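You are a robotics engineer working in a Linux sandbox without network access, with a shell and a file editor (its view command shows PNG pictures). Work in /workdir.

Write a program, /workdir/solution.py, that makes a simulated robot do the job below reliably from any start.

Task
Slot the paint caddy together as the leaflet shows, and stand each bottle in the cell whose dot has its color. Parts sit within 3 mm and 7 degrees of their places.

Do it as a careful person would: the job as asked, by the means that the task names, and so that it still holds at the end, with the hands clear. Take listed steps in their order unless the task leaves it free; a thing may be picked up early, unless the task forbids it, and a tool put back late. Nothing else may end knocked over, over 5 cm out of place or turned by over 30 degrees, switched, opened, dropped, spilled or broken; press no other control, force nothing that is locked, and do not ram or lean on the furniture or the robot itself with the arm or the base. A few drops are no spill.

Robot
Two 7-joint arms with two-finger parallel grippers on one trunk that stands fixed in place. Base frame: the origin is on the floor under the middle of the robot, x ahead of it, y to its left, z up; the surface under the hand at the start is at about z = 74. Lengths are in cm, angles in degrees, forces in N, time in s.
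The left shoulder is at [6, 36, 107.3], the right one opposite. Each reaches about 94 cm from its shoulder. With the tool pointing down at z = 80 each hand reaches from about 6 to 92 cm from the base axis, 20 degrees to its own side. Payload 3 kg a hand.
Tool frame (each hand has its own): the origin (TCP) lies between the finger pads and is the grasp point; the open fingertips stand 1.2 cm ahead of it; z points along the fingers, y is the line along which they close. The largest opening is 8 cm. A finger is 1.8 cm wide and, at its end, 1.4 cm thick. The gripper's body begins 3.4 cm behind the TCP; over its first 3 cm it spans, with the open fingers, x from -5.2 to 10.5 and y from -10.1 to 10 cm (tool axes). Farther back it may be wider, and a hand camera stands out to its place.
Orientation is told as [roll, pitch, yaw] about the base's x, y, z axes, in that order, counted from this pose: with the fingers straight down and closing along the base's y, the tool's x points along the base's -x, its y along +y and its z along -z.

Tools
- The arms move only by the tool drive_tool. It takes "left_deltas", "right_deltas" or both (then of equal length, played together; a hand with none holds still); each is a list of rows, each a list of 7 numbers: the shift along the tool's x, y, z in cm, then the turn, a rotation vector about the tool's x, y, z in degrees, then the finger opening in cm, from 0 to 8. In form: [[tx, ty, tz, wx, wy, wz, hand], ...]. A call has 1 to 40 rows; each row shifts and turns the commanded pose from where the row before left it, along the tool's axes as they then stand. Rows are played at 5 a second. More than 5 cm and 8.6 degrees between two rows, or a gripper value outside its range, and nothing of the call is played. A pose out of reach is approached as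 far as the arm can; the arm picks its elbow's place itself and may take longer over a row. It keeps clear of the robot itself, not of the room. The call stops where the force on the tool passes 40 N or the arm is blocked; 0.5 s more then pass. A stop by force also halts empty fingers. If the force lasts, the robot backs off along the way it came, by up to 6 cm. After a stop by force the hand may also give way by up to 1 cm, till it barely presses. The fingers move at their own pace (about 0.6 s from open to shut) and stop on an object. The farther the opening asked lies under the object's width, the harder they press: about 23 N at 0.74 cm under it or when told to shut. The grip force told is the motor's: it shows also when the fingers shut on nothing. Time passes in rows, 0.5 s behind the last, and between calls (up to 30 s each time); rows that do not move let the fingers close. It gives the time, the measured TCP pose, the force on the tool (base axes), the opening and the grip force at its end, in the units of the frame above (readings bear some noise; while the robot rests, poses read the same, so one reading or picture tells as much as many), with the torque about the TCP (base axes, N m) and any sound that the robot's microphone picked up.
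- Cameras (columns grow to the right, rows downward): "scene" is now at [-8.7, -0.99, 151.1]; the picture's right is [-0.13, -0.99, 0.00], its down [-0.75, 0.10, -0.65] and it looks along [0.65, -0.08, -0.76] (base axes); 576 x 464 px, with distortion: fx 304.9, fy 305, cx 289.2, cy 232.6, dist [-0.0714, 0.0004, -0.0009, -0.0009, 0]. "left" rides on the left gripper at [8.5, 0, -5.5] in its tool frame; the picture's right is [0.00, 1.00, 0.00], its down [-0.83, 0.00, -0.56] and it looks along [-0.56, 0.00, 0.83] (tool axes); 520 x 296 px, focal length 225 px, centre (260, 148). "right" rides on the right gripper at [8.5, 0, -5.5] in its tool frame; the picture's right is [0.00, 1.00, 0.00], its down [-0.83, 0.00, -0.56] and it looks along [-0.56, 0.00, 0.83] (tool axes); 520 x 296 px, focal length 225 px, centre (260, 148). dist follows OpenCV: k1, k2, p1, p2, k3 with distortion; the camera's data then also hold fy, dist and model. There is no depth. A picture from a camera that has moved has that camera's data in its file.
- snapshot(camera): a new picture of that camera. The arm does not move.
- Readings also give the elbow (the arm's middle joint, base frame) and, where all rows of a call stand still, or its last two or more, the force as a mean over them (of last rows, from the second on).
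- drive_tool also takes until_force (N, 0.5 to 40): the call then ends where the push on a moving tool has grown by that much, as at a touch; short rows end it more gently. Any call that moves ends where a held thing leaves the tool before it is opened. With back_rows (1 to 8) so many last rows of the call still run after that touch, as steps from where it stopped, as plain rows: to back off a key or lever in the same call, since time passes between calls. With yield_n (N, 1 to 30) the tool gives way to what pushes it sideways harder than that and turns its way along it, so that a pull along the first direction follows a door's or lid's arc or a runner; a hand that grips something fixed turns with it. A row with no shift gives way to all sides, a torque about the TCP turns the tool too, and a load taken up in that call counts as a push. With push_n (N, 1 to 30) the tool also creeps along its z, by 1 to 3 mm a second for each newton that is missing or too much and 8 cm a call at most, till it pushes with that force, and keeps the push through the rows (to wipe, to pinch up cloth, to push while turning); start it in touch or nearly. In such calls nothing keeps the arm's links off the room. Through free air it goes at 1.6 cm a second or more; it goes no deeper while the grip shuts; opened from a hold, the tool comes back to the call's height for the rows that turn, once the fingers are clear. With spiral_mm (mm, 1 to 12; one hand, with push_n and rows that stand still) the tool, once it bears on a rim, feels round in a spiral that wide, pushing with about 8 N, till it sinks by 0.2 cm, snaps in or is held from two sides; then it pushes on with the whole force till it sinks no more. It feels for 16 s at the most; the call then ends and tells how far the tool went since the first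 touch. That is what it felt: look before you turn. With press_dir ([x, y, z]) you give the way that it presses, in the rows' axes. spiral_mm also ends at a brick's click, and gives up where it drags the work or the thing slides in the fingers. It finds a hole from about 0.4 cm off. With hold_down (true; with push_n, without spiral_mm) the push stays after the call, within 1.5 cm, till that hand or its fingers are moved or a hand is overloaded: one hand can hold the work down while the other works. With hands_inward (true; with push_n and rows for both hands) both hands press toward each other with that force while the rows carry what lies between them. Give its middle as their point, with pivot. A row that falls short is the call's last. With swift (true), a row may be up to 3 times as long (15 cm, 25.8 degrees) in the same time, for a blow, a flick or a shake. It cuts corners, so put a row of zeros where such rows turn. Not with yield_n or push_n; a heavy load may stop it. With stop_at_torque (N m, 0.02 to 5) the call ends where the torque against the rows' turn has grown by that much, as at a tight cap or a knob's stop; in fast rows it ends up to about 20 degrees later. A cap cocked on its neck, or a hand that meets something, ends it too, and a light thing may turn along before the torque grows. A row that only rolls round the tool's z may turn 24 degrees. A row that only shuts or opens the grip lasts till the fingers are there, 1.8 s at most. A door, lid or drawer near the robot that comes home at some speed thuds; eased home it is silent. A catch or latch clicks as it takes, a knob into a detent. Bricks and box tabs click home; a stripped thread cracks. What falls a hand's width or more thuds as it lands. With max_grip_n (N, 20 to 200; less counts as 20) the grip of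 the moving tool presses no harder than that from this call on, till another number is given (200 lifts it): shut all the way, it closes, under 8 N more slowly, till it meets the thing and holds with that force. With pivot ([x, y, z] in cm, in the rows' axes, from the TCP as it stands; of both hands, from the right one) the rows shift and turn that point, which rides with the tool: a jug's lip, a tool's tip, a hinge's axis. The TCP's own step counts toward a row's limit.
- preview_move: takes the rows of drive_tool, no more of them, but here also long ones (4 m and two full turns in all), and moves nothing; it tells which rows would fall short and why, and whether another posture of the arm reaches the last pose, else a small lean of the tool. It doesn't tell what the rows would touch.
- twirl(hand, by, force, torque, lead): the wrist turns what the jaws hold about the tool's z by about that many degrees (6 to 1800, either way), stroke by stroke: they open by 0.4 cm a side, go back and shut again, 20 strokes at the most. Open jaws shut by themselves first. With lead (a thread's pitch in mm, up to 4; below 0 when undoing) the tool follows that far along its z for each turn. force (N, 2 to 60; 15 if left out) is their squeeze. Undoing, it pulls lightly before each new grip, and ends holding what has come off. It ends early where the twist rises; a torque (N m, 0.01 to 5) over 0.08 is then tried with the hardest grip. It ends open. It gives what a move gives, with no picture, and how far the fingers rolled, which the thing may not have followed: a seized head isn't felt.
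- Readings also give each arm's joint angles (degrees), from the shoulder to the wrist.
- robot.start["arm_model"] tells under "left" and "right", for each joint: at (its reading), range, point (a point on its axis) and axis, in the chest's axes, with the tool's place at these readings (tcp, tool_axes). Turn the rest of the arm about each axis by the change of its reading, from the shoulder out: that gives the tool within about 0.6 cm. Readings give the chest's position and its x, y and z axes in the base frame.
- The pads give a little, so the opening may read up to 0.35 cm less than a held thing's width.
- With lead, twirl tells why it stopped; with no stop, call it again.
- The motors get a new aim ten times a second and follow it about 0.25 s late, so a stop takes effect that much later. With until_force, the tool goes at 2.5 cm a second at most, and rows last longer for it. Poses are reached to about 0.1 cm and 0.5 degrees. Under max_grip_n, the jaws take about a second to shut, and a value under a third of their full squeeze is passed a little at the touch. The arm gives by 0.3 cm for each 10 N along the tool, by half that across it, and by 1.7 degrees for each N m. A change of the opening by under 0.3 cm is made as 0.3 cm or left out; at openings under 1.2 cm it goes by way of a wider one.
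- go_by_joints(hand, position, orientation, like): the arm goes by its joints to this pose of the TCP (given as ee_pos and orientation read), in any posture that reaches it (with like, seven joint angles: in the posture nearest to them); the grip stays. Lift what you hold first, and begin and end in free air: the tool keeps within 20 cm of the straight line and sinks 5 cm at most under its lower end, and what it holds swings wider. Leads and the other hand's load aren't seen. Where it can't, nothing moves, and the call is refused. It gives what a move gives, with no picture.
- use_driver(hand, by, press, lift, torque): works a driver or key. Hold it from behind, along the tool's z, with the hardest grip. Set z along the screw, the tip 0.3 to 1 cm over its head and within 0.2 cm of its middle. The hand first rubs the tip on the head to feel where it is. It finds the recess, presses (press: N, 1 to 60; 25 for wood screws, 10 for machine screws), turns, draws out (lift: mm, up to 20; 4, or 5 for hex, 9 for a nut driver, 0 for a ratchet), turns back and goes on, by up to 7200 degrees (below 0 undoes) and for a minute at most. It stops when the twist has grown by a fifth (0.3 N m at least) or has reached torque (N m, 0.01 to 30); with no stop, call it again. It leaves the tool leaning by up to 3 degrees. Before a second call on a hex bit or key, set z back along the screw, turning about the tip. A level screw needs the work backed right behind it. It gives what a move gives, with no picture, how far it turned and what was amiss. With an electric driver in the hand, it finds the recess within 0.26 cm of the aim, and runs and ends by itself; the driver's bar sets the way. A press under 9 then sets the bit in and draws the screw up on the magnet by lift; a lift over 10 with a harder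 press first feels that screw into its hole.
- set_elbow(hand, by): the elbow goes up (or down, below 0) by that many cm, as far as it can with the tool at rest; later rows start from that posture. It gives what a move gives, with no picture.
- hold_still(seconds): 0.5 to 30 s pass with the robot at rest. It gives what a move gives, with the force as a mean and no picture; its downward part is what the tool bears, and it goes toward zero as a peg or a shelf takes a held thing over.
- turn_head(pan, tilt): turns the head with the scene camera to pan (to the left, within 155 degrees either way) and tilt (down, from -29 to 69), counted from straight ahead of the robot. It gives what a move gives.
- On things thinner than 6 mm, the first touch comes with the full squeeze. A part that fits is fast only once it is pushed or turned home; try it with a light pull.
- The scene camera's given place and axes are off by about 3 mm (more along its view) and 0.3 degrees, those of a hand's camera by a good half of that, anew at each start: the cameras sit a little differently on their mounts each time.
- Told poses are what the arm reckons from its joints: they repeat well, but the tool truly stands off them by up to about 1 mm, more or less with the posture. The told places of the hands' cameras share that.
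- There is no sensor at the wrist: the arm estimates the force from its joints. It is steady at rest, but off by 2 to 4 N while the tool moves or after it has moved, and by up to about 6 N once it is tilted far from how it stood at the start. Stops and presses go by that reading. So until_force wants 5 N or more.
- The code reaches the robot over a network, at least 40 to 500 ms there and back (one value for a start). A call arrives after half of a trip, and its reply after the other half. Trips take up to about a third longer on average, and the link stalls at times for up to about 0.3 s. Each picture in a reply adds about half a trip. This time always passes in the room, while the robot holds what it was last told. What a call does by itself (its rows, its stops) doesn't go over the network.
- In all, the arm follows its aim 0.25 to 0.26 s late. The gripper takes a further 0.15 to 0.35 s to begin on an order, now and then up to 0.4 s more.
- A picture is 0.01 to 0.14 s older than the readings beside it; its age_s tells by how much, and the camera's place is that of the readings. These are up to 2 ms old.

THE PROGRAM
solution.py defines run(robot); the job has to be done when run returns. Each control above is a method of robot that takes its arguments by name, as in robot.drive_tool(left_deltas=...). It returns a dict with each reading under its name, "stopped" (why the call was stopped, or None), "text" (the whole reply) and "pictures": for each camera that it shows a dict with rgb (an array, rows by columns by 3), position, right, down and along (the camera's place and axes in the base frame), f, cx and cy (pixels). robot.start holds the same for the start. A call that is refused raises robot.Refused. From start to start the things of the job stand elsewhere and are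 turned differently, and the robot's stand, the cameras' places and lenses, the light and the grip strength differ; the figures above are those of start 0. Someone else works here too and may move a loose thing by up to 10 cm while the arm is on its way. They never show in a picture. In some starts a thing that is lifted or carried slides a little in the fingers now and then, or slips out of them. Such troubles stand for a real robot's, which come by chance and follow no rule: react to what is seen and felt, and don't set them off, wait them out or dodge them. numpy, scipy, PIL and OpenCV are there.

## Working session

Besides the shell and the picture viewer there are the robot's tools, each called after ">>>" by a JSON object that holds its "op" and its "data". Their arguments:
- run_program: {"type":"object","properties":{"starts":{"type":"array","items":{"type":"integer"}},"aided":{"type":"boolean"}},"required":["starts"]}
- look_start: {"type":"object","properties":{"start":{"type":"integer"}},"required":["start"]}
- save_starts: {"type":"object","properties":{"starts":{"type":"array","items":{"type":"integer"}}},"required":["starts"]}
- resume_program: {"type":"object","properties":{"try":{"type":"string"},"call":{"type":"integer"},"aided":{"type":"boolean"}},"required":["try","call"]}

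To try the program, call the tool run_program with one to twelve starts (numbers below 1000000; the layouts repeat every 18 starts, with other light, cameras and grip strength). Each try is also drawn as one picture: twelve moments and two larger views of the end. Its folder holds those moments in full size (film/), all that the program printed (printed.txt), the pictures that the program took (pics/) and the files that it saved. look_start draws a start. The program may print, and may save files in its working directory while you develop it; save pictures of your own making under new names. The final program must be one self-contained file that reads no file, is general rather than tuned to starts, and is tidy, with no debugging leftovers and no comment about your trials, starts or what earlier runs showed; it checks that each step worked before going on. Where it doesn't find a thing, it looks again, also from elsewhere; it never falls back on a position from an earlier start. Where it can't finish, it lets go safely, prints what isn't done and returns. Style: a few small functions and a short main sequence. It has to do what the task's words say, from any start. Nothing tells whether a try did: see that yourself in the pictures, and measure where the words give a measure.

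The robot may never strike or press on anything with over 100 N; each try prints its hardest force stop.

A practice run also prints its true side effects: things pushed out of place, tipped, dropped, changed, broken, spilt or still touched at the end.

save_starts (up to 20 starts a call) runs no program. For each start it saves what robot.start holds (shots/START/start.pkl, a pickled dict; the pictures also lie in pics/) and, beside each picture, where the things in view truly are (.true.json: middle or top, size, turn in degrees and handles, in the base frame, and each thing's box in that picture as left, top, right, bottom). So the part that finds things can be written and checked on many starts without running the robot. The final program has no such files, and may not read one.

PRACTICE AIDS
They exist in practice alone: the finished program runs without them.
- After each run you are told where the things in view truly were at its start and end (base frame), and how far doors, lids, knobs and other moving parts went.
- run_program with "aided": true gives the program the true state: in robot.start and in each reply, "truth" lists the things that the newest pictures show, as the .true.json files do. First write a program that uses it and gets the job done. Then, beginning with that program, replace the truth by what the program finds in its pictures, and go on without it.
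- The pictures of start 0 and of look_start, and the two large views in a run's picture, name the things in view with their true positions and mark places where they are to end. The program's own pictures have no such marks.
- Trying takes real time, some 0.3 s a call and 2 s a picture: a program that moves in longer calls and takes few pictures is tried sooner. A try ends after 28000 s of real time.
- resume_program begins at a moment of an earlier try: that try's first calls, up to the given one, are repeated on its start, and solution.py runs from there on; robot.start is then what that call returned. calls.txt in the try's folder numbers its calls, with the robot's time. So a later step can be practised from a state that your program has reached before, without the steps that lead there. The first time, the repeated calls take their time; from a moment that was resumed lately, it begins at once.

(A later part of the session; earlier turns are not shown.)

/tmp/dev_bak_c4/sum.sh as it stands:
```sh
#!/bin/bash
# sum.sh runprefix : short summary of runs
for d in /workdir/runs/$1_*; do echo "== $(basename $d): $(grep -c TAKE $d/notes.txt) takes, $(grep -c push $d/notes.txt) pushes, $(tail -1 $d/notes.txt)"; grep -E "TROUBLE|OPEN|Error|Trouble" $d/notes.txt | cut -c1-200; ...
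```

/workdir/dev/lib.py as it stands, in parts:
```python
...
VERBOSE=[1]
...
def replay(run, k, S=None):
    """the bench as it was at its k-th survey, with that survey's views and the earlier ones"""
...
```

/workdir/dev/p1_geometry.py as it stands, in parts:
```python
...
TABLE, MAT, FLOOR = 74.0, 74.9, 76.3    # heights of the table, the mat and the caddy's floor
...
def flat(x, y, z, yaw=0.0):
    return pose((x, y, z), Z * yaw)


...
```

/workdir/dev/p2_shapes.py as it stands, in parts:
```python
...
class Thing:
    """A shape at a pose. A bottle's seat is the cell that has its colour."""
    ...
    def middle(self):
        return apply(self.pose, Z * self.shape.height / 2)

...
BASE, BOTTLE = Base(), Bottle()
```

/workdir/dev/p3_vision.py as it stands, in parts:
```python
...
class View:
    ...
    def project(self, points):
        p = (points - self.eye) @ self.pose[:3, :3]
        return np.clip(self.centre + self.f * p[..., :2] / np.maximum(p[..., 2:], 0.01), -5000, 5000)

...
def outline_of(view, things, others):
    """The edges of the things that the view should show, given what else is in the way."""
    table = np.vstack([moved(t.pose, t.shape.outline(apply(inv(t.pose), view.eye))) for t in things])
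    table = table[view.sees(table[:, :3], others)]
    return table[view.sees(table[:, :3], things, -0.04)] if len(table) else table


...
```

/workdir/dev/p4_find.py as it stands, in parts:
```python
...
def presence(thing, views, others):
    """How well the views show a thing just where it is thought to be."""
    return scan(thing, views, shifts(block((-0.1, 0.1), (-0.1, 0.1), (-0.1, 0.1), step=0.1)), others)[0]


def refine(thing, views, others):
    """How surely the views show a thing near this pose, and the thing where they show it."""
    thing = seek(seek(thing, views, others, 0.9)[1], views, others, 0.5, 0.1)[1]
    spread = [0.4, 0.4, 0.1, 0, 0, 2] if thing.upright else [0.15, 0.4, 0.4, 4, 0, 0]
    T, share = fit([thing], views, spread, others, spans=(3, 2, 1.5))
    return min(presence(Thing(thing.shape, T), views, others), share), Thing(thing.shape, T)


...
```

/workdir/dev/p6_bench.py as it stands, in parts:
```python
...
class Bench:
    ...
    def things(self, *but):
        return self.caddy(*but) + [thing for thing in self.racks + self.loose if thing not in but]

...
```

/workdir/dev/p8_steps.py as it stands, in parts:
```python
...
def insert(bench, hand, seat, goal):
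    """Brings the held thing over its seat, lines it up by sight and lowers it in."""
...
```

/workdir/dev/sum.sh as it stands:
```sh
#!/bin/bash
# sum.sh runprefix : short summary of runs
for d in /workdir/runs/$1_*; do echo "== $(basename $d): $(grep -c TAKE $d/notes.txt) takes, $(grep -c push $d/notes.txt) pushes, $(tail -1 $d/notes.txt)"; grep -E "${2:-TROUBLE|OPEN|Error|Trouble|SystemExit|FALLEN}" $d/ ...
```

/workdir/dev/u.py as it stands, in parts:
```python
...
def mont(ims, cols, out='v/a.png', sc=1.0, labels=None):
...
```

>>> {"op": "run_program", "data": {"starts": [84,85,86,87,88,89,90,91,92,93,94,95]}}

```text
start 84: the program ran to its end; ended at 1067 s after 546 calls; force stops 0; side effects: none; picture: runs/020_start84/film.png
truly, at the start (base frame, cm): short caddy divider middle [56.7, 23.5, 77.7], turned 0.0 degrees; short caddy divider middle [71.7, 23.5, 77.7], turned 0.0 degrees; short caddy divider middle [56.7, 28.0, 77.7], turned 0.0 degrees; short caddy divider middle [71.7, 28.0, 77.7], turned 0.0 degrees; short caddy divider middle [56.7, 32.5, 77.7], turned 0.0 degrees; short caddy divider middle [71.7, 32.5, 77.7], turned 0.0 degrees; long caddy side middle [64.9, 37.0, 77.3], turned 0.0 degrees; long caddy side middle [64.9, 41.5, 77.3], turned 0.0 degrees; caddy handle panel middle [77.4, 2.0, 82.2], turned -90.0 degrees; sealed red acrylic bottle middle [51.3, 12.8, 79.9], turned 120.0 degrees; sealed orange acrylic bottle middle [52.7, -12.3, 79.9], turned 8.0 degrees; sealed yellow acrylic bottle middle [60.0, -28.0, 79.9], turned -33.0 degrees; sealed green acrylic bottle middle [52.7, -31.8, 79.9], turned 97.0 degrees; sealed teal acrylic bottle middle [68.9, -27.9, 79.9], turned 90.0 degrees; sealed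 blue acrylic bottle middle [86.4, -22.0, 75.7], turned 90.0 degrees; sealed purple acrylic bottle middle [74.6, -15.2, 79.9], turned -164.0 degrees
truly, at the end (base frame, cm): short caddy divider middle [64.5, -1.7, 78.3], turned 0.0 degrees; short caddy divider middle [64.5, -6.1, 78.3], turned 0.0 degrees; short caddy divider middle [64.5, 7.1, 78.3], turned 0.0 degrees; short caddy divider middle [64.5, 2.7, 78.3], turned 0.0 degrees; short caddy divider middle [64.5, 11.5, 78.3], turned -180.0 degrees; short caddy divider middle [64.5, 15.9, 78.3], turned -180.0 degrees; long caddy side middle [68.9, 4.9, 78.7], turned -90.0 degrees; long caddy side middle [60.1, 4.9, 78.7], turned -90.0 degrees; caddy handle panel middle [64.5, 4.9, 83.6], turned -90.0 degrees; sealed red acrylic bottle middle [62.4, 13.6, 81.3], turned 29.0 degrees; sealed orange acrylic bottle middle [62.3, 9.3, 81.3], turned -52.0 degrees; sealed yellow acrylic bottle middle [62.4, 4.9, 81.3], turned -63.0 degrees; sealed green acrylic bottle middle [62.4, 0.5, 81.3], turned 68.0 degrees; sealed teal acrylic bottle middle [62.3, -3.8, 81.3], turned -150.0 degrees; sealed blue acrylic bottle middle [66.8, 13.7, 81.3], turned 44.0 degrees; sealed purple acrylic bottle middle [66.8, 9.3, 81.3], turned 137.0 degrees
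The caddy is built, and each bottle stands in the cell of its colour.

start 85: the program ran to its end; ended at 966 s after 495 calls; force stops 0; side effects: none; picture: runs/020_start85/film.png
truly, at the start (base frame, cm): short caddy divider middle [51.7, 23.5, 77.7], turned 0.0 degrees; short caddy divider middle [66.7, 23.5, 77.7], turned 0.0 degrees; short caddy divider middle [51.7, 28.0, 77.7], turned 0.0 degrees; short caddy divider middle [66.7, 28.0, 77.7], turned 0.0 degrees; short caddy divider middle [51.7, 32.5, 77.7], turned 0.0 degrees; short caddy divider middle [66.7, 32.5, 77.7], turned 0.0 degrees; long caddy side middle [59.9, 37.0, 77.3], turned 0.0 degrees; long caddy side middle [59.9, 41.5, 77.3], turned 0.0 degrees; caddy handle panel middle [72.4, 2.0, 82.2], turned -90.0 degrees; sealed red acrylic bottle middle [49.0, -4.0, 79.9], turned 89.0 degrees; sealed orange acrylic bottle middle [51.0, -19.3, 79.9], turned -6.0 degrees; sealed yellow acrylic bottle middle [68.9, -34.0, 79.9], turned -135.0 degrees; sealed green acrylic bottle middle [47.0, -30.1, 79.9], turned -151.0 degrees; sealed teal acrylic bottle middle [82.8, -26.7, 75.7], turned 88.0 degrees; sealed blue acrylic bottle middle [43.5, -10.1, 79.9], turned -84.0 degrees; sealed purple acrylic bottle middle [64.8, -27.8, 79.9], turned -41.0 degrees
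truly, at the end (base frame, cm): short caddy divider middle [59.5, -1.7, 78.3], turned 180.0 degrees; short caddy divider middle [59.5, -6.1, 78.3], turned -180.0 degrees; short caddy divider middle [59.4, 7.1, 78.3], turned 0.0 degrees; short caddy divider middle [59.5, 2.7, 78.3], turned 0.0 degrees; short caddy divider middle [59.4, 15.9, 78.3], turned 0.0 degrees; short caddy divider middle [59.4, 11.5, 78.3], turned 0.0 degrees; long caddy side middle [63.9, 4.9, 78.7], turned -90.0 degrees; long caddy side middle [55.0, 4.9, 78.7], turned -90.0 degrees; caddy handle panel middle [59.5, 5.0, 83.6], turned -90.0 degrees; sealed red acrylic bottle middle [57.3, 13.7, 81.3], turned 29.0 degrees; sealed orange acrylic bottle middle [57.2, 9.4, 81.3], turned -66.0 degrees; sealed yellow acrylic bottle middle [57.3, 5.0, 81.3], turned 165.0 degrees; sealed green acrylic bottle middle [57.1, 0.6, 81.3], turned -32.0 degrees; sealed teal acrylic bottle middle [57.2, -3.7, 81.3], turned 108.0 degrees; sealed blue acrylic bottle middle [61.7, 13.8, 81.3], turned -144.0 degrees; sealed purple acrylic bottle middle [61.7, 9.4, 81.3], turned -131.0 degrees
The caddy is built, and each bottle stands in the cell of its colour.

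start 86: the program ran to its end; ended at 969 s after 467 calls; force stops 0; side effects: none; picture: runs/020_start86/film.png
truly, at the start (base frame, cm): short caddy divider middle [51.7, 28.5, 77.7], turned 0.0 degrees; short caddy divider middle [66.7, 28.5, 77.7], turned 0.0 degrees; short caddy divider middle [51.7, 33.0, 77.7], turned 0.0 degrees; short caddy divider middle [66.7, 33.0, 77.7], turned 0.0 degrees; short caddy divider middle [51.7, 37.5, 77.7], turned 0.0 degrees; short caddy divider middle [66.7, 37.5, 77.7], turned 0.0 degrees; long caddy side middle [59.9, 42.0, 77.3], turned 0.0 degrees; long caddy side middle [59.9, 46.5, 77.3], turned 0.0 degrees; caddy handle panel middle [72.4, 7.0, 82.2], turned -90.0 degrees; sealed red acrylic bottle middle [44.4, -2.9, 79.9], turned 168.0 degrees; sealed orange acrylic bottle middle [49.4, -9.0, 79.9], turned -86.0 degrees; sealed yellow acrylic bottle middle [62.2, -26.2, 79.9], turned 160.0 degrees; sealed green acrylic bottle middle [51.3, -24.1, 79.9], turned 178.0 degrees; sealed teal acrylic bottle middle [62.8, -17.3, 79.9], turned 72.0 degrees; sealed blue acrylic bottle middle [72.2, -10.9, 79.9], turned -17.0 degrees; sealed purple acrylic bottle middle [43.5, 6.0, 79.9], turned 117.0 degrees
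truly, at the end (base frame, cm): short caddy divider middle [59.5, -1.0, 78.3], turned 0.0 degrees; short caddy divider middle [59.5, 3.4, 78.3], turned 1.0 degrees; short caddy divider middle [59.4, 12.2, 78.3], turned 1.0 degrees; short caddy divider middle [59.4, 7.8, 78.3], turned 1.0 degrees; short caddy divider middle [59.3, 16.6, 78.3], turned 1.0 degrees; short caddy divider middle [59.3, 21.0, 78.3], turned 1.0 degrees; long caddy side middle [63.8, 10.1, 78.7], turned -89.0 degrees; long caddy side middle [55.0, 10.0, 78.7], turned -89.0 degrees; caddy handle panel middle [59.4, 10.0, 83.6], turned -89.0 degrees; sealed red acrylic bottle middle [57.0, 18.8, 81.3], turned -131.0 degrees; sealed orange acrylic bottle middle [57.3, 14.4, 81.3], turned 5.0 degrees; sealed yellow acrylic bottle middle [57.2, 10.0, 81.3], turned 101.0 degrees; sealed green acrylic bottle middle [57.3, 5.6, 81.3], turned 118.0 degrees; sealed teal acrylic bottle middle [57.2, 1.3, 81.3], turned -138.0 degrees; sealed blue acrylic bottle middle [61.5, 18.8, 81.3], turned -46.0 degrees; sealed purple acrylic bottle middle [61.7, 14.5, 81.3], turned -153.0 degrees
The caddy is built, and each bottle stands in the cell of its colour.

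start 87: the program ran to its end; ended at 939 s after 522 calls; force stops 0; side effects: none; picture: runs/020_start87/film.png
truly, at the start (base frame, cm): short caddy divider middle [51.7, 18.5, 77.7], turned 0.0 degrees; short caddy divider middle [66.7, 18.5, 77.7], turned 0.0 degrees; short caddy divider middle [51.7, 23.0, 77.7], turned 0.0 degrees; short caddy divider middle [66.7, 23.0, 77.7], turned 0.0 degrees; short caddy divider middle [51.7, 27.5, 77.7], turned 0.0 degrees; short caddy divider middle [66.7, 27.5, 77.7], turned 0.0 degrees; long caddy side middle [59.9, 32.0, 77.3], turned 0.0 degrees; long caddy side middle [59.9, 36.5, 77.3], turned 0.0 degrees; caddy handle panel middle [72.4, -3.0, 82.2], turned -90.0 degrees; sealed red acrylic bottle middle [48.0, 5.1, 79.9], turned -162.0 degrees; sealed orange acrylic bottle middle [49.4, -19.0, 79.9], turned -86.0 degrees; sealed yellow acrylic bottle middle [64.0, -43.8, 79.0], turned 167.0 degrees; sealed green acrylic bottle middle [49.7, -37.6, 79.9], turned 30.0 degrees; sealed teal acrylic bottle middle [47.6, -25.3, 79.9], turned -64.0 degrees; sealed blue acrylic bottle middle [71.1, -19.5, 79.9], turned 76.0 degrees; sealed purple acrylic bottle middle [82.5, -30.9, 75.7], turned -88.0 degrees
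truly, at the end (base frame, cm): short caddy divider middle [59.5, -6.7, 78.3], turned 0.0 degrees; short caddy divider middle [59.5, -11.1, 78.3], turned 0.0 degrees; short caddy divider middle [59.5, 2.1, 78.3], turned -180.0 degrees; short caddy divider middle [59.5, -2.3, 78.3], turned 0.0 degrees; short caddy divider middle [59.4, 10.9, 78.3], turned 0.0 degrees; short caddy divider middle [59.4, 6.5, 78.3], turned -180.0 degrees; long caddy side middle [63.9, -0.1, 78.7], turned -90.0 degrees; long caddy side middle [55.1, -0.1, 78.7], turned -90.0 degrees; caddy handle panel middle [59.4, 0.0, 83.6], turned -90.0 degrees; sealed red acrylic bottle middle [57.2, 8.8, 81.3], turned -42.0 degrees; sealed orange acrylic bottle middle [57.4, 4.4, 81.3], turned 153.0 degrees; sealed yellow acrylic bottle middle [57.4, -0.1, 81.3], turned 137.0 degrees; sealed green acrylic bottle middle [57.4, -4.5, 81.3], turned 0.0 degrees; sealed teal acrylic bottle middle [57.3, -8.9, 81.3], turned 56.0 degrees; sealed blue acrylic bottle middle [61.6, 8.8, 81.3], turned 16.0 degrees; sealed purple acrylic bottle middle [61.7, 4.5, 81.3], turned -8.0 degrees
The caddy is built, and each bottle stands in the cell of its colour.

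start 88: the program ran to its end; ended at 844 s after 467 calls; force stops 0; side effects: none; picture: runs/020_start88/film.png
truly, at the start (base frame, cm): short caddy divider middle [46.7, 13.5, 77.7], turned 0.0 degrees; short caddy divider middle [61.7, 13.5, 77.7], turned 0.0 degrees; short caddy divider middle [46.7, 18.0, 77.7], turned 0.0 degrees; short caddy divider middle [61.7, 18.0, 77.7], turned 0.0 degrees; short caddy divider middle [46.7, 22.5, 77.7], turned 0.0 degrees; short caddy divider middle [61.7, 22.5, 77.7], turned 0.0 degrees; long caddy side middle [54.9, 27.0, 77.3], turned 0.0 degrees; long caddy side middle [54.9, 31.5, 77.3], turned 0.0 degrees; caddy handle panel middle [67.4, -8.0, 82.2], turned -90.0 degrees; sealed red acrylic bottle middle [39.4, -31.5, 79.9], turned 99.0 degrees; sealed orange acrylic bottle middle [43.7, -23.1, 79.9], turned -27.0 degrees; sealed yellow acrylic bottle middle [55.5, -40.5, 79.9], turned 180.0 degrees; sealed green acrylic bottle middle [47.1, -42.3, 79.9], turned 40.0 degrees; sealed teal acrylic bottle middle [64.9, -35.7, 79.9], turned 1.0 degrees; sealed blue acrylic bottle middle [65.4, -27.0, 79.9], turned -67.0 degrees; sealed purple acrylic bottle middle [40.0, -7.4, 79.9], turned -43.0 degrees
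truly, at the end (base frame, cm): short caddy divider middle [54.4, -16.0, 78.3], turned -180.0 degrees; short caddy divider middle [54.4, -11.6, 78.3], turned 0.0 degrees; short caddy divider middle [54.4, -7.2, 78.3], turned 0.0 degrees; short caddy divider middle [54.4, -2.8, 78.3], turned 0.0 degrees; short caddy divider middle [54.4, 1.6, 78.3], turned 0.0 degrees; short caddy divider middle [54.4, 6.0, 78.3], turned 0.0 degrees; long caddy side middle [58.8, -5.0, 78.7], turned -90.0 degrees; long caddy side middle [50.0, -5.0, 78.7], turned -90.0 degrees; caddy handle panel middle [54.4, -5.0, 83.6], turned -90.0 degrees; sealed yellow acrylic bottle middle [52.3, -4.9, 81.3], turned 149.0 degrees; sealed green acrylic bottle middle [52.2, -9.4, 81.3], turned 11.0 degrees; sealed teal acrylic bottle middle [52.3, -13.8, 81.3], turned 124.0 degrees; sealed blue acrylic bottle middle [56.6, 3.8, 81.3], turned -67.0 degrees; sealed purple acrylic bottle middle [56.7, -0.6, 81.3], turned -129.0 degrees; sealed pink acrylic bottle middle [56.8, -5.0, 81.3], turned -90.0 degrees; sealed white acrylic bottle middle [56.7, -9.4, 81.3], turned -112.0 degrees
The caddy is built, and each bottle stands in the cell of its colour.

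start 89: the program ran to its end; ended at 799 s after 452 calls; force stops 0; side effects: none; picture: runs/020_start89/film.png
truly, at the start (base frame, cm): short caddy divider middle [51.7, 23.5, 77.7], turned 0.0 degrees; short caddy divider middle [66.7, 23.5, 77.7], turned 0.0 degrees; short caddy divider middle [51.7, 28.0, 77.7], turned 0.0 degrees; short caddy divider middle [66.7, 28.0, 77.7], turned 0.0 degrees; short caddy divider middle [51.7, 32.5, 77.7], turned 0.0 degrees; short caddy divider middle [66.7, 32.5, 77.7], turned 0.0 degrees; long caddy side middle [59.9, 37.0, 77.3], turned 0.0 degrees; long caddy side middle [59.9, 41.5, 77.3], turned 0.0 degrees; caddy handle panel middle [72.4, 2.0, 82.2], turned -90.0 degrees; sealed red acrylic bottle middle [44.4, -7.0, 79.9], turned 3.0 degrees; sealed orange acrylic bottle middle [47.6, -15.1, 79.9], turned 130.0 degrees; sealed yellow acrylic bottle middle [59.4, -33.8, 79.9], turned -153.0 degrees; sealed green acrylic bottle middle [70.6, -28.7, 79.9], turned -55.0 degrees; sealed teal acrylic bottle middle [69.5, -22.9, 79.9], turned -109.0 degrees; sealed blue acrylic bottle middle [45.5, 3.3, 79.9], turned 51.0 degrees; sealed purple acrylic bottle middle [63.4, -21.2, 79.9], turned -51.0 degrees
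truly, at the end (base frame, cm): short caddy divider middle [59.5, -1.6, 78.3], turned 0.0 degrees; short caddy divider middle [59.5, -6.0, 78.3], turned 0.0 degrees; short caddy divider middle [59.4, 7.2, 78.3], turned 0.0 degrees; short caddy divider middle [59.5, 2.8, 78.3], turned 0.0 degrees; short caddy divider middle [59.4, 16.0, 78.3], turned 0.0 degrees; short caddy divider middle [59.4, 11.6, 78.3], turned 0.0 degrees; long caddy side middle [63.8, 5.1, 78.7], turned -90.0 degrees; long caddy side middle [55.0, 5.0, 78.7], turned -90.0 degrees; caddy handle panel middle [59.5, 5.1, 83.6], turned -90.0 degrees; sealed red acrylic bottle middle [57.2, 13.8, 81.3], turned 64.0 degrees; sealed orange acrylic bottle middle [57.2, 9.4, 81.3], turned 70.0 degrees; sealed yellow acrylic bottle middle [57.4, 4.9, 81.3], turned 148.0 degrees; sealed green acrylic bottle middle [57.3, 0.6, 81.3], turned -115.0 degrees; sealed teal acrylic bottle middle [57.4, -3.7, 81.3], turned -169.0 degrees; sealed blue acrylic bottle middle [61.6, 13.8, 81.3], turned 172.0 degrees; sealed purple acrylic bottle middle [61.7, 9.5, 81.3], turned -81.0 degrees
The caddy is built, and each bottle stands in the cell of its colour.

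start 90: the program ran to its end; ended at 1011 s after 464 calls; force stops 0; side effects: none; picture: runs/020_start90/film.png
truly, at the start (base frame, cm): short caddy divider middle [46.7, 18.5, 77.7], turned 0.0 degrees; short caddy divider middle [61.7, 18.5, 77.7], turned 0.0 degrees; short caddy divider middle [46.7, 23.0, 77.7], turned 0.0 degrees; short caddy divider middle [61.7, 23.0, 77.7], turned 0.0 degrees; short caddy divider middle [46.7, 27.5, 77.7], turned 0.0 degrees; short caddy divider middle [61.7, 27.5, 77.7], turned 0.0 degrees; long caddy side middle [54.9, 32.0, 77.3], turned 0.0 degrees; long caddy side middle [54.9, 36.5, 77.3], turned 0.0 degrees; caddy handle panel middle [67.4, -3.0, 82.2], turned -90.0 degrees; sealed red acrylic bottle middle [42.7, -32.4, 79.9], turned 81.0 degrees; sealed orange acrylic bottle middle [44.4, -19.0, 79.9], turned -86.0 degrees; sealed yellow acrylic bottle middle [45.8, -46.2, 79.0], turned -1.0 degrees; sealed green acrylic bottle middle [62.1, -45.3, 79.0], turned -7.0 degrees; sealed teal acrylic bottle middle [38.3, -39.6, 79.9], turned 95.0 degrees; sealed blue acrylic bottle middle [77.8, -32.7, 75.7], turned -91.0 degrees; sealed purple acrylic bottle middle [64.3, -32.0, 79.9], turned 13.0 degrees
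truly, at the end (base frame, cm): short caddy divider middle [54.4, -6.6, 78.3], turned 0.0 degrees; short caddy divider middle [54.4, -11.0, 78.3], turned 0.0 degrees; short caddy divider middle [54.4, 2.2, 78.3], turned 0.0 degrees; short caddy divider middle [54.4, -2.2, 78.3], turned 180.0 degrees; short caddy divider middle [54.4, 11.0, 78.3], turned 0.0 degrees; short caddy divider middle [54.4, 6.6, 78.3], turned 0.0 degrees; long caddy side middle [58.8, 0.0, 78.7], turned -90.0 degrees; long caddy side middle [50.0, 0.0, 78.7], turned -90.0 degrees; caddy handle panel middle [54.4, 0.0, 83.6], turned -90.0 degrees; sealed red acrylic bottle middle [52.2, 8.8, 81.3], turned 171.0 degrees; sealed orange acrylic bottle middle [52.2, 4.4, 81.3], turned 3.0 degrees; sealed yellow acrylic bottle middle [52.2, -0.1, 81.3], turned -61.0 degrees; sealed green acrylic bottle middle [52.2, -4.4, 81.3], turned -37.0 degrees; sealed teal acrylic bottle middle [52.2, -8.9, 81.3], turned -85.0 degrees; sealed blue acrylic bottle middle [56.6, 8.8, 81.3], turned 26.0 degrees; sealed purple acrylic bottle middle [56.7, 4.4, 81.3], turned -48.0 degrees
The caddy is built, and each bottle stands in the cell of its colour.

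start 91: the program ran to its end; ended at 1072 s after 570 calls; force stops 0; side effects: none; picture: runs/020_start91/film.png
truly, at the start (base frame, cm): short caddy divider middle [61.7, 13.5, 77.7], turned 0.0 degrees; short caddy divider middle [76.7, 13.5, 77.7], turned 0.0 degrees; short caddy divider middle [61.7, 18.0, 77.7], turned 0.0 degrees; short caddy divider middle [76.7, 18.0, 77.7], turned 0.0 degrees; short caddy divider middle [61.7, 22.5, 77.7], turned 0.0 degrees; short caddy divider middle [76.7, 22.5, 77.7], turned 0.0 degrees; long caddy side middle [69.9, 27.0, 77.3], turned 0.0 degrees; long caddy side middle [69.9, 31.5, 77.3], turned 0.0 degrees; caddy handle panel middle [82.4, -8.0, 82.2], turned -90.0 degrees; sealed red acrylic bottle middle [63.1, -36.4, 79.9], turned -140.0 degrees; sealed orange acrylic bottle middle [59.4, -24.0, 79.9], turned -86.0 degrees; sealed yellow acrylic bottle middle [61.6, -51.6, 75.7], turned -179.0 degrees; sealed green acrylic bottle middle [55.6, -38.8, 79.9], turned -178.0 degrees; sealed teal acrylic bottle middle [53.1, -24.5, 79.9], turned 75.0 degrees; sealed blue acrylic bottle middle [83.8, -32.7, 79.9], turned -166.0 degrees; sealed purple acrylic bottle middle [84.1, -26.7, 79.9], turned 97.0 degrees
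truly, at the end (base frame, cm): short caddy divider middle [69.5, -11.7, 78.3], turned 0.0 degrees; short caddy divider middle [69.6, -16.1, 78.3], turned 0.0 degrees; short caddy divider middle [69.5, -2.9, 78.3], turned 0.0 degrees; short caddy divider middle [69.5, -7.3, 78.3], turned 0.0 degrees; short caddy divider middle [69.5, 5.9, 78.3], turned 0.0 degrees; short caddy divider middle [69.5, 1.5, 78.3], turned 0.0 degrees; long caddy side middle [73.9, -5.0, 78.7], turned -90.0 degrees; long caddy side middle [65.2, -5.1, 78.7], turned -90.0 degrees; caddy handle panel middle [69.5, -5.0, 83.6], turned -90.0 degrees; sealed red acrylic bottle middle [67.3, 3.7, 81.3], turned -20.0 degrees; sealed orange acrylic bottle middle [67.3, -0.6, 81.3], turned 60.0 degrees; sealed yellow acrylic bottle middle [67.3, -5.0, 81.3], turned -100.0 degrees; sealed green acrylic bottle middle [67.2, -9.5, 81.3], turned -61.0 degrees; sealed teal acrylic bottle middle [67.3, -14.0, 81.3], turned -165.0 degrees; sealed blue acrylic bottle middle [71.8, 3.7, 81.3], turned -166.0 degrees; sealed purple acrylic bottle middle [71.8, -0.7, 81.3], turned -53.0 degrees
The caddy is built, and each bottle stands in the cell of its colour.

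start 92: the program ran to its end; ended at 1333 s after 640 calls; force stops 0; side effects: none; picture: runs/020_start92/film.png
truly, at the start (base frame, cm): short caddy divider middle [51.7, 13.5, 77.7], turned 0.0 degrees; short caddy divider middle [66.7, 13.5, 77.7], turned 0.0 degrees; short caddy divider middle [51.7, 18.0, 77.7], turned 0.0 degrees; short caddy divider middle [66.7, 18.0, 77.7], turned 0.0 degrees; short caddy divider middle [51.7, 22.5, 77.7], turned 0.0 degrees; short caddy divider middle [66.7, 22.5, 77.7], turned 0.0 degrees; long caddy side middle [59.9, 27.0, 77.3], turned 0.0 degrees; long caddy side middle [59.9, 31.5, 77.3], turned 0.0 degrees; caddy handle panel middle [72.4, -8.0, 82.2], turned -90.0 degrees; sealed red acrylic bottle middle [43.2, -3.7, 79.9], turned 123.0 degrees; sealed orange acrylic bottle middle [53.2, -23.9, 79.9], turned 124.0 degrees; sealed yellow acrylic bottle middle [58.0, -52.4, 79.0], turned 38.0 degrees; sealed green acrylic bottle middle [62.0, -52.6, 75.7], turned 180.0 degrees; sealed teal acrylic bottle middle [81.1, -33.5, 75.7], turned 90.0 degrees; sealed blue acrylic bottle middle [48.5, -10.9, 79.9], turned 11.0 degrees; sealed purple acrylic bottle middle [47.6, -31.2, 79.9], turned 85.0 degrees
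truly, at the end (base frame, cm): short caddy divider middle [59.5, -11.5, 78.3], turned -180.0 degrees; short caddy divider middle [59.5, -15.9, 78.3], turned -180.0 degrees; short caddy divider middle [59.5, -2.7, 78.3], turned 0.0 degrees; short caddy divider middle [59.5, -7.1, 78.3], turned -180.0 degrees; short caddy divider middle [59.5, 6.1, 78.3], turned 0.0 degrees; short caddy divider middle [59.5, 1.7, 78.3], turned 0.0 degrees; long caddy side middle [63.8, -4.9, 78.7], turned -90.0 degrees; long caddy side middle [55.0, -4.9, 78.7], turned -90.0 degrees; caddy handle panel middle [59.5, -4.9, 83.6], turned -90.0 degrees; sealed red acrylic bottle middle [57.2, 4.1, 81.3], turned -147.0 degrees; sealed orange acrylic bottle middle [57.4, -0.4, 81.3], turned 56.0 degrees; sealed yellow acrylic bottle middle [57.4, -4.9, 81.3], turned 8.0 degrees; sealed green acrylic bottle middle [57.4, -9.2, 81.3], turned -22.0 degrees; sealed teal acrylic bottle middle [57.3, -13.7, 81.3], turned -75.0 degrees; sealed blue acrylic bottle middle [61.8, 4.1, 81.3], turned 11.0 degrees; sealed purple acrylic bottle middle [61.7, -0.3, 81.3], turned 24.0 degrees
The caddy is built, and each bottle stands in the cell of its colour.

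start 93: the program ran to its end; ended at 1444 s after 645 calls; force stops 0; side effects: none; picture: runs/020_start93/film.png
truly, at the start (base frame, cm): short caddy divider middle [61.7, 8.5, 77.7], turned 0.0 degrees; short caddy divider middle [76.7, 8.5, 77.7], turned 0.0 degrees; short caddy divider middle [61.7, 13.0, 77.7], turned 0.0 degrees; short caddy divider middle [76.7, 13.0, 77.7], turned 0.0 degrees; short caddy divider middle [61.7, 17.5, 77.7], turned 0.0 degrees; short caddy divider middle [76.7, 17.5, 77.7], turned 0.0 degrees; long caddy side middle [69.9, 22.0, 77.3], turned 0.0 degrees; long caddy side middle [69.9, 26.5, 77.3], turned 0.0 degrees; caddy handle panel middle [82.4, -13.0, 82.2], turned -90.0 degrees; sealed red acrylic bottle middle [55.9, -28.8, 79.9], turned -66.0 degrees; sealed orange acrylic bottle middle [58.4, -22.5, 79.9], turned 30.0 degrees; sealed yellow acrylic bottle middle [81.5, -45.6, 79.9], turned -132.0 degrees; sealed green acrylic bottle middle [68.3, -54.0, 79.0], turned -95.0 degrees; sealed teal acrylic bottle middle [80.4, -39.2, 79.9], turned -96.0 degrees; sealed blue acrylic bottle middle [80.9, -30.6, 79.9], turned 52.0 degrees; sealed purple acrylic bottle middle [72.9, -40.3, 79.9], turned 29.0 degrees
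truly, at the end (base frame, cm): short caddy divider middle [69.4, -16.6, 78.3], turned 0.0 degrees; short caddy divider middle [69.3, -21.0, 78.3], turned 180.0 degrees; short caddy divider middle [69.4, -7.8, 78.3], turned 0.0 degrees; short caddy divider middle [69.4, -12.2, 78.3], turned 0.0 degrees; short caddy divider middle [69.4, 1.0, 78.3], turned 0.0 degrees; short caddy divider middle [69.4, -3.4, 78.3], turned 0.0 degrees; long caddy side middle [73.8, -10.0, 78.7], turned -90.0 degrees; long caddy side middle [65.0, -10.0, 78.7], turned -90.0 degrees; caddy handle panel middle [69.4, -10.0, 83.6], turned -90.0 degrees; sealed red acrylic bottle middle [67.2, -1.2, 81.3], turned 24.0 degrees; sealed orange acrylic bottle middle [67.2, -5.5, 81.3], turned 149.0 degrees; sealed yellow acrylic bottle middle [67.3, -10.0, 81.3], turned -163.0 degrees; sealed green acrylic bottle middle [67.2, -14.4, 81.3], turned -125.0 degrees; sealed teal acrylic bottle middle [67.2, -18.7, 81.3], turned -6.0 degrees; sealed blue acrylic bottle middle [71.7, -1.2, 81.3], turned 21.0 degrees; sealed purple acrylic bottle middle [71.7, -5.7, 81.3], turned -2.0 degrees
The caddy is built, and each bottle stands in the cell of its colour.

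start 94: the program ran to its end; ended at 1410 s after 678 calls; force stops 0; side effects: none; picture: runs/020_start94/film.png
truly, at the start (base frame, cm): short caddy divider middle [61.7, 18.5, 77.7], turned 0.0 degrees; short caddy divider middle [76.7, 18.5, 77.7], turned 0.0 degrees; short caddy divider middle [61.7, 23.0, 77.7], turned 0.0 degrees; short caddy divider middle [76.7, 23.0, 77.7], turned 0.0 degrees; short caddy divider middle [61.7, 27.5, 77.7], turned 0.0 degrees; short caddy divider middle [76.7, 27.5, 77.7], turned 0.0 degrees; long caddy side middle [69.9, 32.0, 77.3], turned 0.0 degrees; long caddy side middle [69.9, 36.5, 77.3], turned 0.0 degrees; caddy handle panel middle [82.4, -3.0, 82.2], turned -90.0 degrees; sealed red acrylic bottle middle [54.2, -7.4, 79.9], turned 157.0 degrees; sealed orange acrylic bottle middle [57.7, -13.0, 79.9], turned -165.0 degrees; sealed yellow acrylic bottle middle [65.3, -39.5, 79.9], turned -160.0 degrees; sealed green acrylic bottle middle [75.7, -35.1, 79.9], turned -114.0 degrees; sealed teal acrylic bottle middle [78.3, -27.5, 79.9], turned 80.0 degrees; sealed blue acrylic bottle middle [84.3, -21.5, 79.9], turned 73.0 degrees; sealed purple acrylic bottle middle [92.2, -31.1, 75.7], turned -87.0 degrees
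truly, at the end (base frame, cm): short caddy divider middle [69.2, -6.6, 78.3], turned 0.0 degrees; short caddy divider middle [69.2, -11.0, 78.3], turned 0.0 degrees; short caddy divider middle [69.2, 2.2, 78.3], turned 0.0 degrees; short caddy divider middle [69.2, -2.2, 78.3], turned 0.0 degrees; short caddy divider middle [69.3, 11.0, 78.3], turned 0.0 degrees; short caddy divider middle [69.3, 6.6, 78.3], turned 0.0 degrees; long caddy side middle [73.7, 0.0, 78.7], turned 90.0 degrees; long caddy side middle [64.9, 0.0, 78.7], turned -90.0 degrees; caddy handle panel middle [69.2, 0.1, 83.6], turned -90.0 degrees; sealed red acrylic bottle middle [67.0, 8.8, 81.3], turned -144.0 degrees; sealed orange acrylic bottle middle [67.2, 4.4, 81.3], turned 104.0 degrees; sealed yellow acrylic bottle middle [67.1, 0.1, 81.3], turned 170.0 degrees; sealed green acrylic bottle middle [67.1, -4.3, 81.3], turned -145.0 degrees; sealed teal acrylic bottle middle [66.9, -8.6, 81.3], turned 170.0 degrees; sealed blue acrylic bottle middle [71.5, 8.9, 81.3], turned 72.0 degrees; sealed purple acrylic bottle middle [71.5, 4.4, 81.3], turned -124.0 degrees
The caddy is built, and each bottle stands in the cell of its colour.

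start 95: the program ran to its end; ended at 932 s after 519 calls; force stops 0; side effects: none; picture: runs/020_start95/film.png
truly, at the start (base frame, cm): short caddy divider middle [51.7, 18.5, 77.7], turned 0.0 degrees; short caddy divider middle [66.7, 18.5, 77.7], turned 0.0 degrees; short caddy divider middle [51.7, 23.0, 77.7], turned 0.0 degrees; short caddy divider middle [66.7, 23.0, 77.7], turned 0.0 degrees; short caddy divider middle [51.7, 27.5, 77.7], turned 0.0 degrees; short caddy divider middle [66.7, 27.5, 77.7], turned 0.0 degrees; long caddy side middle [59.9, 32.0, 77.3], turned 0.0 degrees; long caddy side middle [59.9, 36.5, 77.3], turned 0.0 degrees; caddy handle panel middle [72.4, -3.0, 82.2], turned -90.0 degrees; sealed red acrylic bottle middle [45.5, -25.4, 79.9], turned -124.0 degrees; sealed orange acrylic bottle middle [49.4, -19.0, 79.9], turned -86.0 degrees; sealed yellow acrylic bottle middle [59.1, -47.0, 75.7], turned 0.0 degrees; sealed green acrylic bottle middle [46.1, -34.9, 79.9], turned 113.0 degrees; sealed teal acrylic bottle middle [63.7, -27.2, 79.9], turned 139.0 degrees; sealed blue acrylic bottle middle [47.2, -10.2, 79.9], turned -174.0 degrees; sealed purple acrylic bottle middle [70.2, -22.6, 79.9], turned 138.0 degrees
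truly, at the end (base frame, cm): short caddy divider middle [59.6, -6.7, 78.3], turned -180.0 degrees; short caddy divider middle [59.7, -11.1, 78.3], turned 0.0 degrees; short caddy divider middle [59.6, 2.1, 78.3], turned 0.0 degrees; short caddy divider middle [59.6, -2.3, 78.3], turned 0.0 degrees; short caddy divider middle [59.5, 10.9, 78.3], turned 0.0 degrees; short caddy divider middle [59.6, 6.5, 78.3], turned 0.0 degrees; long caddy side middle [64.0, -0.1, 78.7], turned -90.0 degrees; long caddy side middle [55.2, -0.1, 78.7], turned -90.0 degrees; caddy handle panel middle [59.6, -0.1, 83.6], turned -90.0 degrees; sealed yellow acrylic bottle middle [57.4, -0.1, 81.3], turned 108.0 degrees; sealed green acrylic bottle middle [57.6, -4.6, 81.3], turned 53.0 degrees; sealed teal acrylic bottle middle [57.5, -8.9, 81.3], turned -71.0 degrees; sealed blue acrylic bottle middle [61.9, 8.7, 81.3], turned 126.0 degrees; sealed purple acrylic bottle middle [61.8, 4.3, 81.3], turned 78.0 degrees; sealed pink acrylic bottle middle [61.9, 0.0, 81.3], turned -127.0 degrees; sealed white acrylic bottle middle [61.9, -4.4, 81.3], turned -142.0 degrees
The caddy is built, and each bottle stands in the cell of its colour.
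```

```bash
cd /workdir; cp solution.py dev/solution_020.py; bash dev/sum.sh 020 "TROUBLE|Error|SystemExit|FALLEN|unwind|DRAG|CLEAR" 150; ls runs/020_start84 runs/020_start84/film | head -40
```

```text
== 020_start84: 22 takes, 20 pushes, [546 1067] wall 687 cpu 62
[425 831] TROUBLE the hand met something on its way to the bottle
[493 966]   unwind right [-4.5, -3.1, 10.8, 120.9, 0.6, 62.0, 6.2]
== 020_start85: 21 takes, 20 pushes, [495 966] wall 642 cpu 57
[447 874]   unwind right [0.4, -2.8, 6.0, 120.3, 0.1, 62.4, 6.5]
== 020_start86: 20 takes, 20 pushes, [467 969] wall 605 cpu 52
== 020_start87: 22 takes, 22 pushes, [522 939] wall 646 cpu 58
[474 852]   unwind right [-7.3, -2.7, 13.6, 120.3, 0.5, 62.5, 6.1]
== 020_start88: 21 takes, 20 pushes, [467 844] wall 559 cpu 53
== 020_start89: 20 takes, 20 pushes, [452 799] wall 520 cpu 52
== 020_start90: 21 takes, 19 pushes, [464 1010] wall 645 cpu 57
== 020_start91: 24 takes, 20 pushes, [570 1072] wall 687 cpu 65
[412 782] TROUBLE the bottle slipped out of the fingers
[517 975]   unwind right [-3.7, -3.1, 9.9, 120.8, 0.6, 61.9, 6.1]
== 020_start92: 26 takes, 19 pushes, [640 1333] wall 818 cpu 79
[235 503] TROUBLE the side slipped out of the fingers
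[391 822] TROUBLE the bottle slipped out of the fingers
[536 1114]   unwind right [-112.2, 5.5, 120.0, 120.3, -5.3, 62.6, 10.2]
== 020_start93: 20 takes, 20 pushes, [645 1444] wall 929 cpu 198
[470 1048] TROUBLE no bottle can be found
[542 1212] TAKE bottle FALLEN [ -4.26 -18.     3.49] right cost 10.1 grip [ 0.  0.  9.  0. -0.  0.] 2.5 pick [ 0. -0.  0. 40.] put [ 0. -0.  0. 60.] 7
== 020_start94: 25 takes, 22 pushes, [678 1410] wall 911 cpu 166
[112 245] TROUBLE the divider slipped out of the fingers
[193 423] TROUBLE the divider slipped out of the fingers
[229 485] TAKE divider FALLEN [ 1.9  11.93  2.8 ] left cost 3.2 grip [ 0.  0.  5.  0. -0.  0.] 0.6 pick [-0. -0.  0. -1.] put [-0. -0.  0. -1.] 74.9
[440 909] TROUBLE the bottle slipped out of the fingers
== 020_start95: 22 takes, 21 pushes, [519 932] wall 656 cpu 59
[470 844]   unwind right [-31.2, -3.7, 37.0, 120.8, 2.6, 62.0, 4.4]
runs/020_start84:
calls.txt
dumps.pkl
film
film.png
log.pkl
moves.txt
notes.txt
pics
printed.txt
solution.py

runs/020_start84/film:
00_0s.png
01_36s.png
02_70s.png
03_104s.png
04_185s.png
05_266s.png
06_335s.png
07_467s.png
08_645s.png
09_797s.png
10_936s.png
11_1067s.png
```

```bash
cd /workdir; grep -v -E "elbow|caddy |track" runs/020_start93/notes.txt | awk -F'[][ ]' '$2<70 || ($2>440 && $2<560)' | grep -v -E "push|seen|grip|confirm" | cut -c1-190 | head -70; cat dev/t_pic.py
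```

```text
[4 5] base [ 69.32 -10.23  76.19  -0.     0.     0.13] 0.8250942232424667
[21 40] mount [ 0.09  0.14 -0.45  0.19 -0.03 -0.05] base [69.46 -9.98 76.3  -0.    0.   -0.02] 0.9323150701291598
[35 70] mount [ 0.11  0.02  0.09 -0.2   0.   -0.  ] base [69.45 -9.98 76.3   0.    0.   -0.02] 0.9520813677038418
[66 124] loose 
[66 124] accept handle *0.47 0.28 0.15 0.13
[66 124] accept divider *0.49 *0.46 *0.46 *0.44 *0.41 *0.40 0.28 0.12
[66 124] accept side *0.55 *0.49 0.41 0.37
[66 124] accept bottle *0.50 *0.50 *0.49 *0.49 *0.45 *0.44 0.44 *0.43 *0.42 0.40 0.38
[66 124] accept bottle 0.21 0.15 0.13
[66 124] seats 
[66 124] paints [(1, 4, -30), (0, 12, -21), (5, -13, -19), (6, -11, -12), (9, 11, -29), (4, -4, -25), (8, -1, -44), (2, -10, -31)] [0.08 0.04 0.1  0.05 0.16 0.14 0.12 0.17]
[470 1048] TROUBLE no bottle can be found
[509 1120] loose 
[509 1120] accept bottle 0.35 0.26 0.24
[509 1120] accept bottle 0.22 0.21 0.16
[509 1120] accept bottle 0.29 0.23 0.19
[509 1120] accept bottle 0.35 0.29 0.28
[509 1120] seats 0.52 0.48 0.47 0.46 0.46 0.52 0.57 0.65 0.51 0.85 0.83 0.79 0.73 0.86 0.77 0.67 0.86 0.82
[542 1212] loose 
[542 1212] accept bottle 0.34 0.26 0.25
[542 1212] accept bottle 0.23 0.20 0.18
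[542 1212] accept bottle 0.37 0.29 0.21
[542 1212]   found bottle 0.37 [ -4.13 -17.77   3.61] [-0.01 -0.    1.  ] [ 0.17 -0.99 -0.  ] 
[542 1212] accept bottle *0.37 0.35 0.34 0.29
[542 1212] seats 0.51 0.49 0.47 0.48 0.47 0.53 0.57 0.66 0.56 0.85 0.86 0.81 0.75 0.87 0.76 0.69 0.87 0.85
[542 1212] paints [(3, -4, -18)] [0.04]
[555 1267]   down 0 True left 0.15
import sys; sys.path.insert(0,'dev')
from lib import *
# t_pic.py scale cols run:call ...
ims=[]; labs=[]; C={}
for a in sys.argv[3:]:
    r,n=a.split(':'); 
    if r not in C: C[r]=shots(r)
    n=min(C[r],key=lambda k:abs(k-int(n))); im=C[r][n][1]['rgb'].astype(float)
    ims.append(np.clip(im*(120/max(im.mean(),60)),0,255).astype(np.uint8)); labs.append(f'{r}:{n}')
mont(ims,int(sys.argv[2]),sc=float(sys.argv[1]),labels=labs)
```

```bash
cd /workdir; grep -E "accept|paints" runs/020_start93/notes.txt | head -24 | cut -c1-170; python3 - <<'E'
import sys; sys.path.insert(0,'dev')
from lib import *
VERBOSE[0]=0
b,V,E=replay('020_start93',0)
th=Thing(BOTTLE,flat(69.45-4.2,-10-17.9,MAT))
s,th=refine(th,V,b.things()); print(s,th.middle)
ims=[]
for v in V:
    n=len(outline_of(v,[th],b.things()))
    if n>40:
        p=v.project(th.middle[None])[0].astype(int); print(n,presence(th,[v],b.things()))
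        a=np.clip(v.rgb,0,255).astype(np.uint8); a=cv2.copyMakeBorder(a,70,70,70,70,0)[p[1]:p[1]+140,p[0]:p[0]+140]
        ims.append(a)
mont(ims,len(ims),sc=2)
E
```

```text
[66 124] accept handle *0.47 0.28 0.15 0.13
[66 124] accept divider *0.49 *0.46 *0.46 *0.44 *0.41 *0.40 0.28 0.12
[66 124] accept side *0.55 *0.49 0.41 0.37
[66 124] accept bottle *0.50 *0.50 *0.49 *0.49 *0.45 *0.44 0.44 *0.43 *0.42 0.40 0.38
[66 124] accept bottle 0.21 0.15 0.13
[66 124] paints [(1, 4, -30), (0, 12, -21), (5, -13, -19), (6, -11, -12), (9, 11, -29), (4, -4, -25), (8, -1, -44), (2, -10, -31)] [0.08 0.04 0.1  0.05 0.16 0.14 0.12 0.1
[99 216] accept bottle *0.40 0.36 0.31 0.25
[99 216] accept bottle 0.24 0.20 0.19
[99 216] paints [(1, 4, -30), (0, 12, -21), (5, -13, -19), (6, -11, -12), (9, 11, -29), (4, -4, -25), (8, -1, -44), (2, -10, -31), (7, 12, -36)] [0.09 0.04 0.12 0.07 0.16
[131 297] accept bottle 0.31 0.17 0.17
[131 297] accept bottle 0.26 0.23 0.19
[131 297] paints [(1, 4, -30), (0, 12, -21), (5, -13, -19), (6, -11, -12), (9, 11, -29), (4, -4, -25), (8, -1, -44), (2, -10, -31), (7, 12, -36)] [0.09 0.04 0.1  0.05 0.1
[509 1120] accept bottle 0.35 0.26 0.24
[509 1120] accept bottle 0.22 0.21 0.16
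[509 1120] accept bottle 0.29 0.23 0.19
[509 1120] accept bottle 0.35 0.29 0.28
[542 1212] accept bottle 0.34 0.26 0.25
[542 1212] accept bottle 0.23 0.20 0.18
[542 1212] accept bottle 0.37 0.29 0.21
[542 1212] accept bottle *0.37 0.35 0.34 0.29
[542 1212] paints [(3, -4, -18)] [0.04]
[590 1333] paints [(3, -14, -10)] [0.05]
0.31631977790272947 [ 65.16 -28.03  79.79]
176 0.3424497139522123
79 0.3441907098737458
177 0.36494488414569465
177 0.24075043639548868
85 0.4390271657961614
65 0.34185648827909476
178 0.30333345291520236Traceback (most recent call last):
  File "<stdin>", line 14, in <module>
  File "/workdir/dev/u.py", line 34, in mont
    ims = [cv2.resize(np.ascontiguousarray(i), None, fx=sc, fy=sc, interpolation=cv2.INTER_CUBIC if sc > 1 else cv2.INTER_AREA) for i in ims]
           ~~~~~~~~~~^^^^^^^^^^^^^^^^^^^^^^^^^^^^^^^^^^^^^^^^^^^^^^^^^^^^^^^^^^^^^^^^^^^^^^^^^^^^^^^^^^^^^^^^^^^^^^^^^^^^^^^^^^
cv2.error: OpenCV(4.12.0) /io/opencv/modules/imgproc/src/resize.cpp:4208: error: (-215:Assertion failed) !ssize.empty() in function 'resize'
```

```bash
cd /workdir; python3 - <<'E'
import sys; sys.path.insert(0,'dev')
from lib import *
VERBOSE[0]=0
b,V,E=replay('020_start93',0)
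th=Thing(BOTTLE,flat(69.45-4.2,-10-17.9,MAT))
ims=[np.clip(V[k].rgb,0,255).astype(np.uint8) for k in (4,6,7,9)]
mont(ims,2,sc=1.3)
for v in V: print(v.rgb.mean().round(), end=' ')
E
```

```text
144.0 113.0 129.0 118.0 137.0 138.0 170.0 175.0 184.0 164.0 
```

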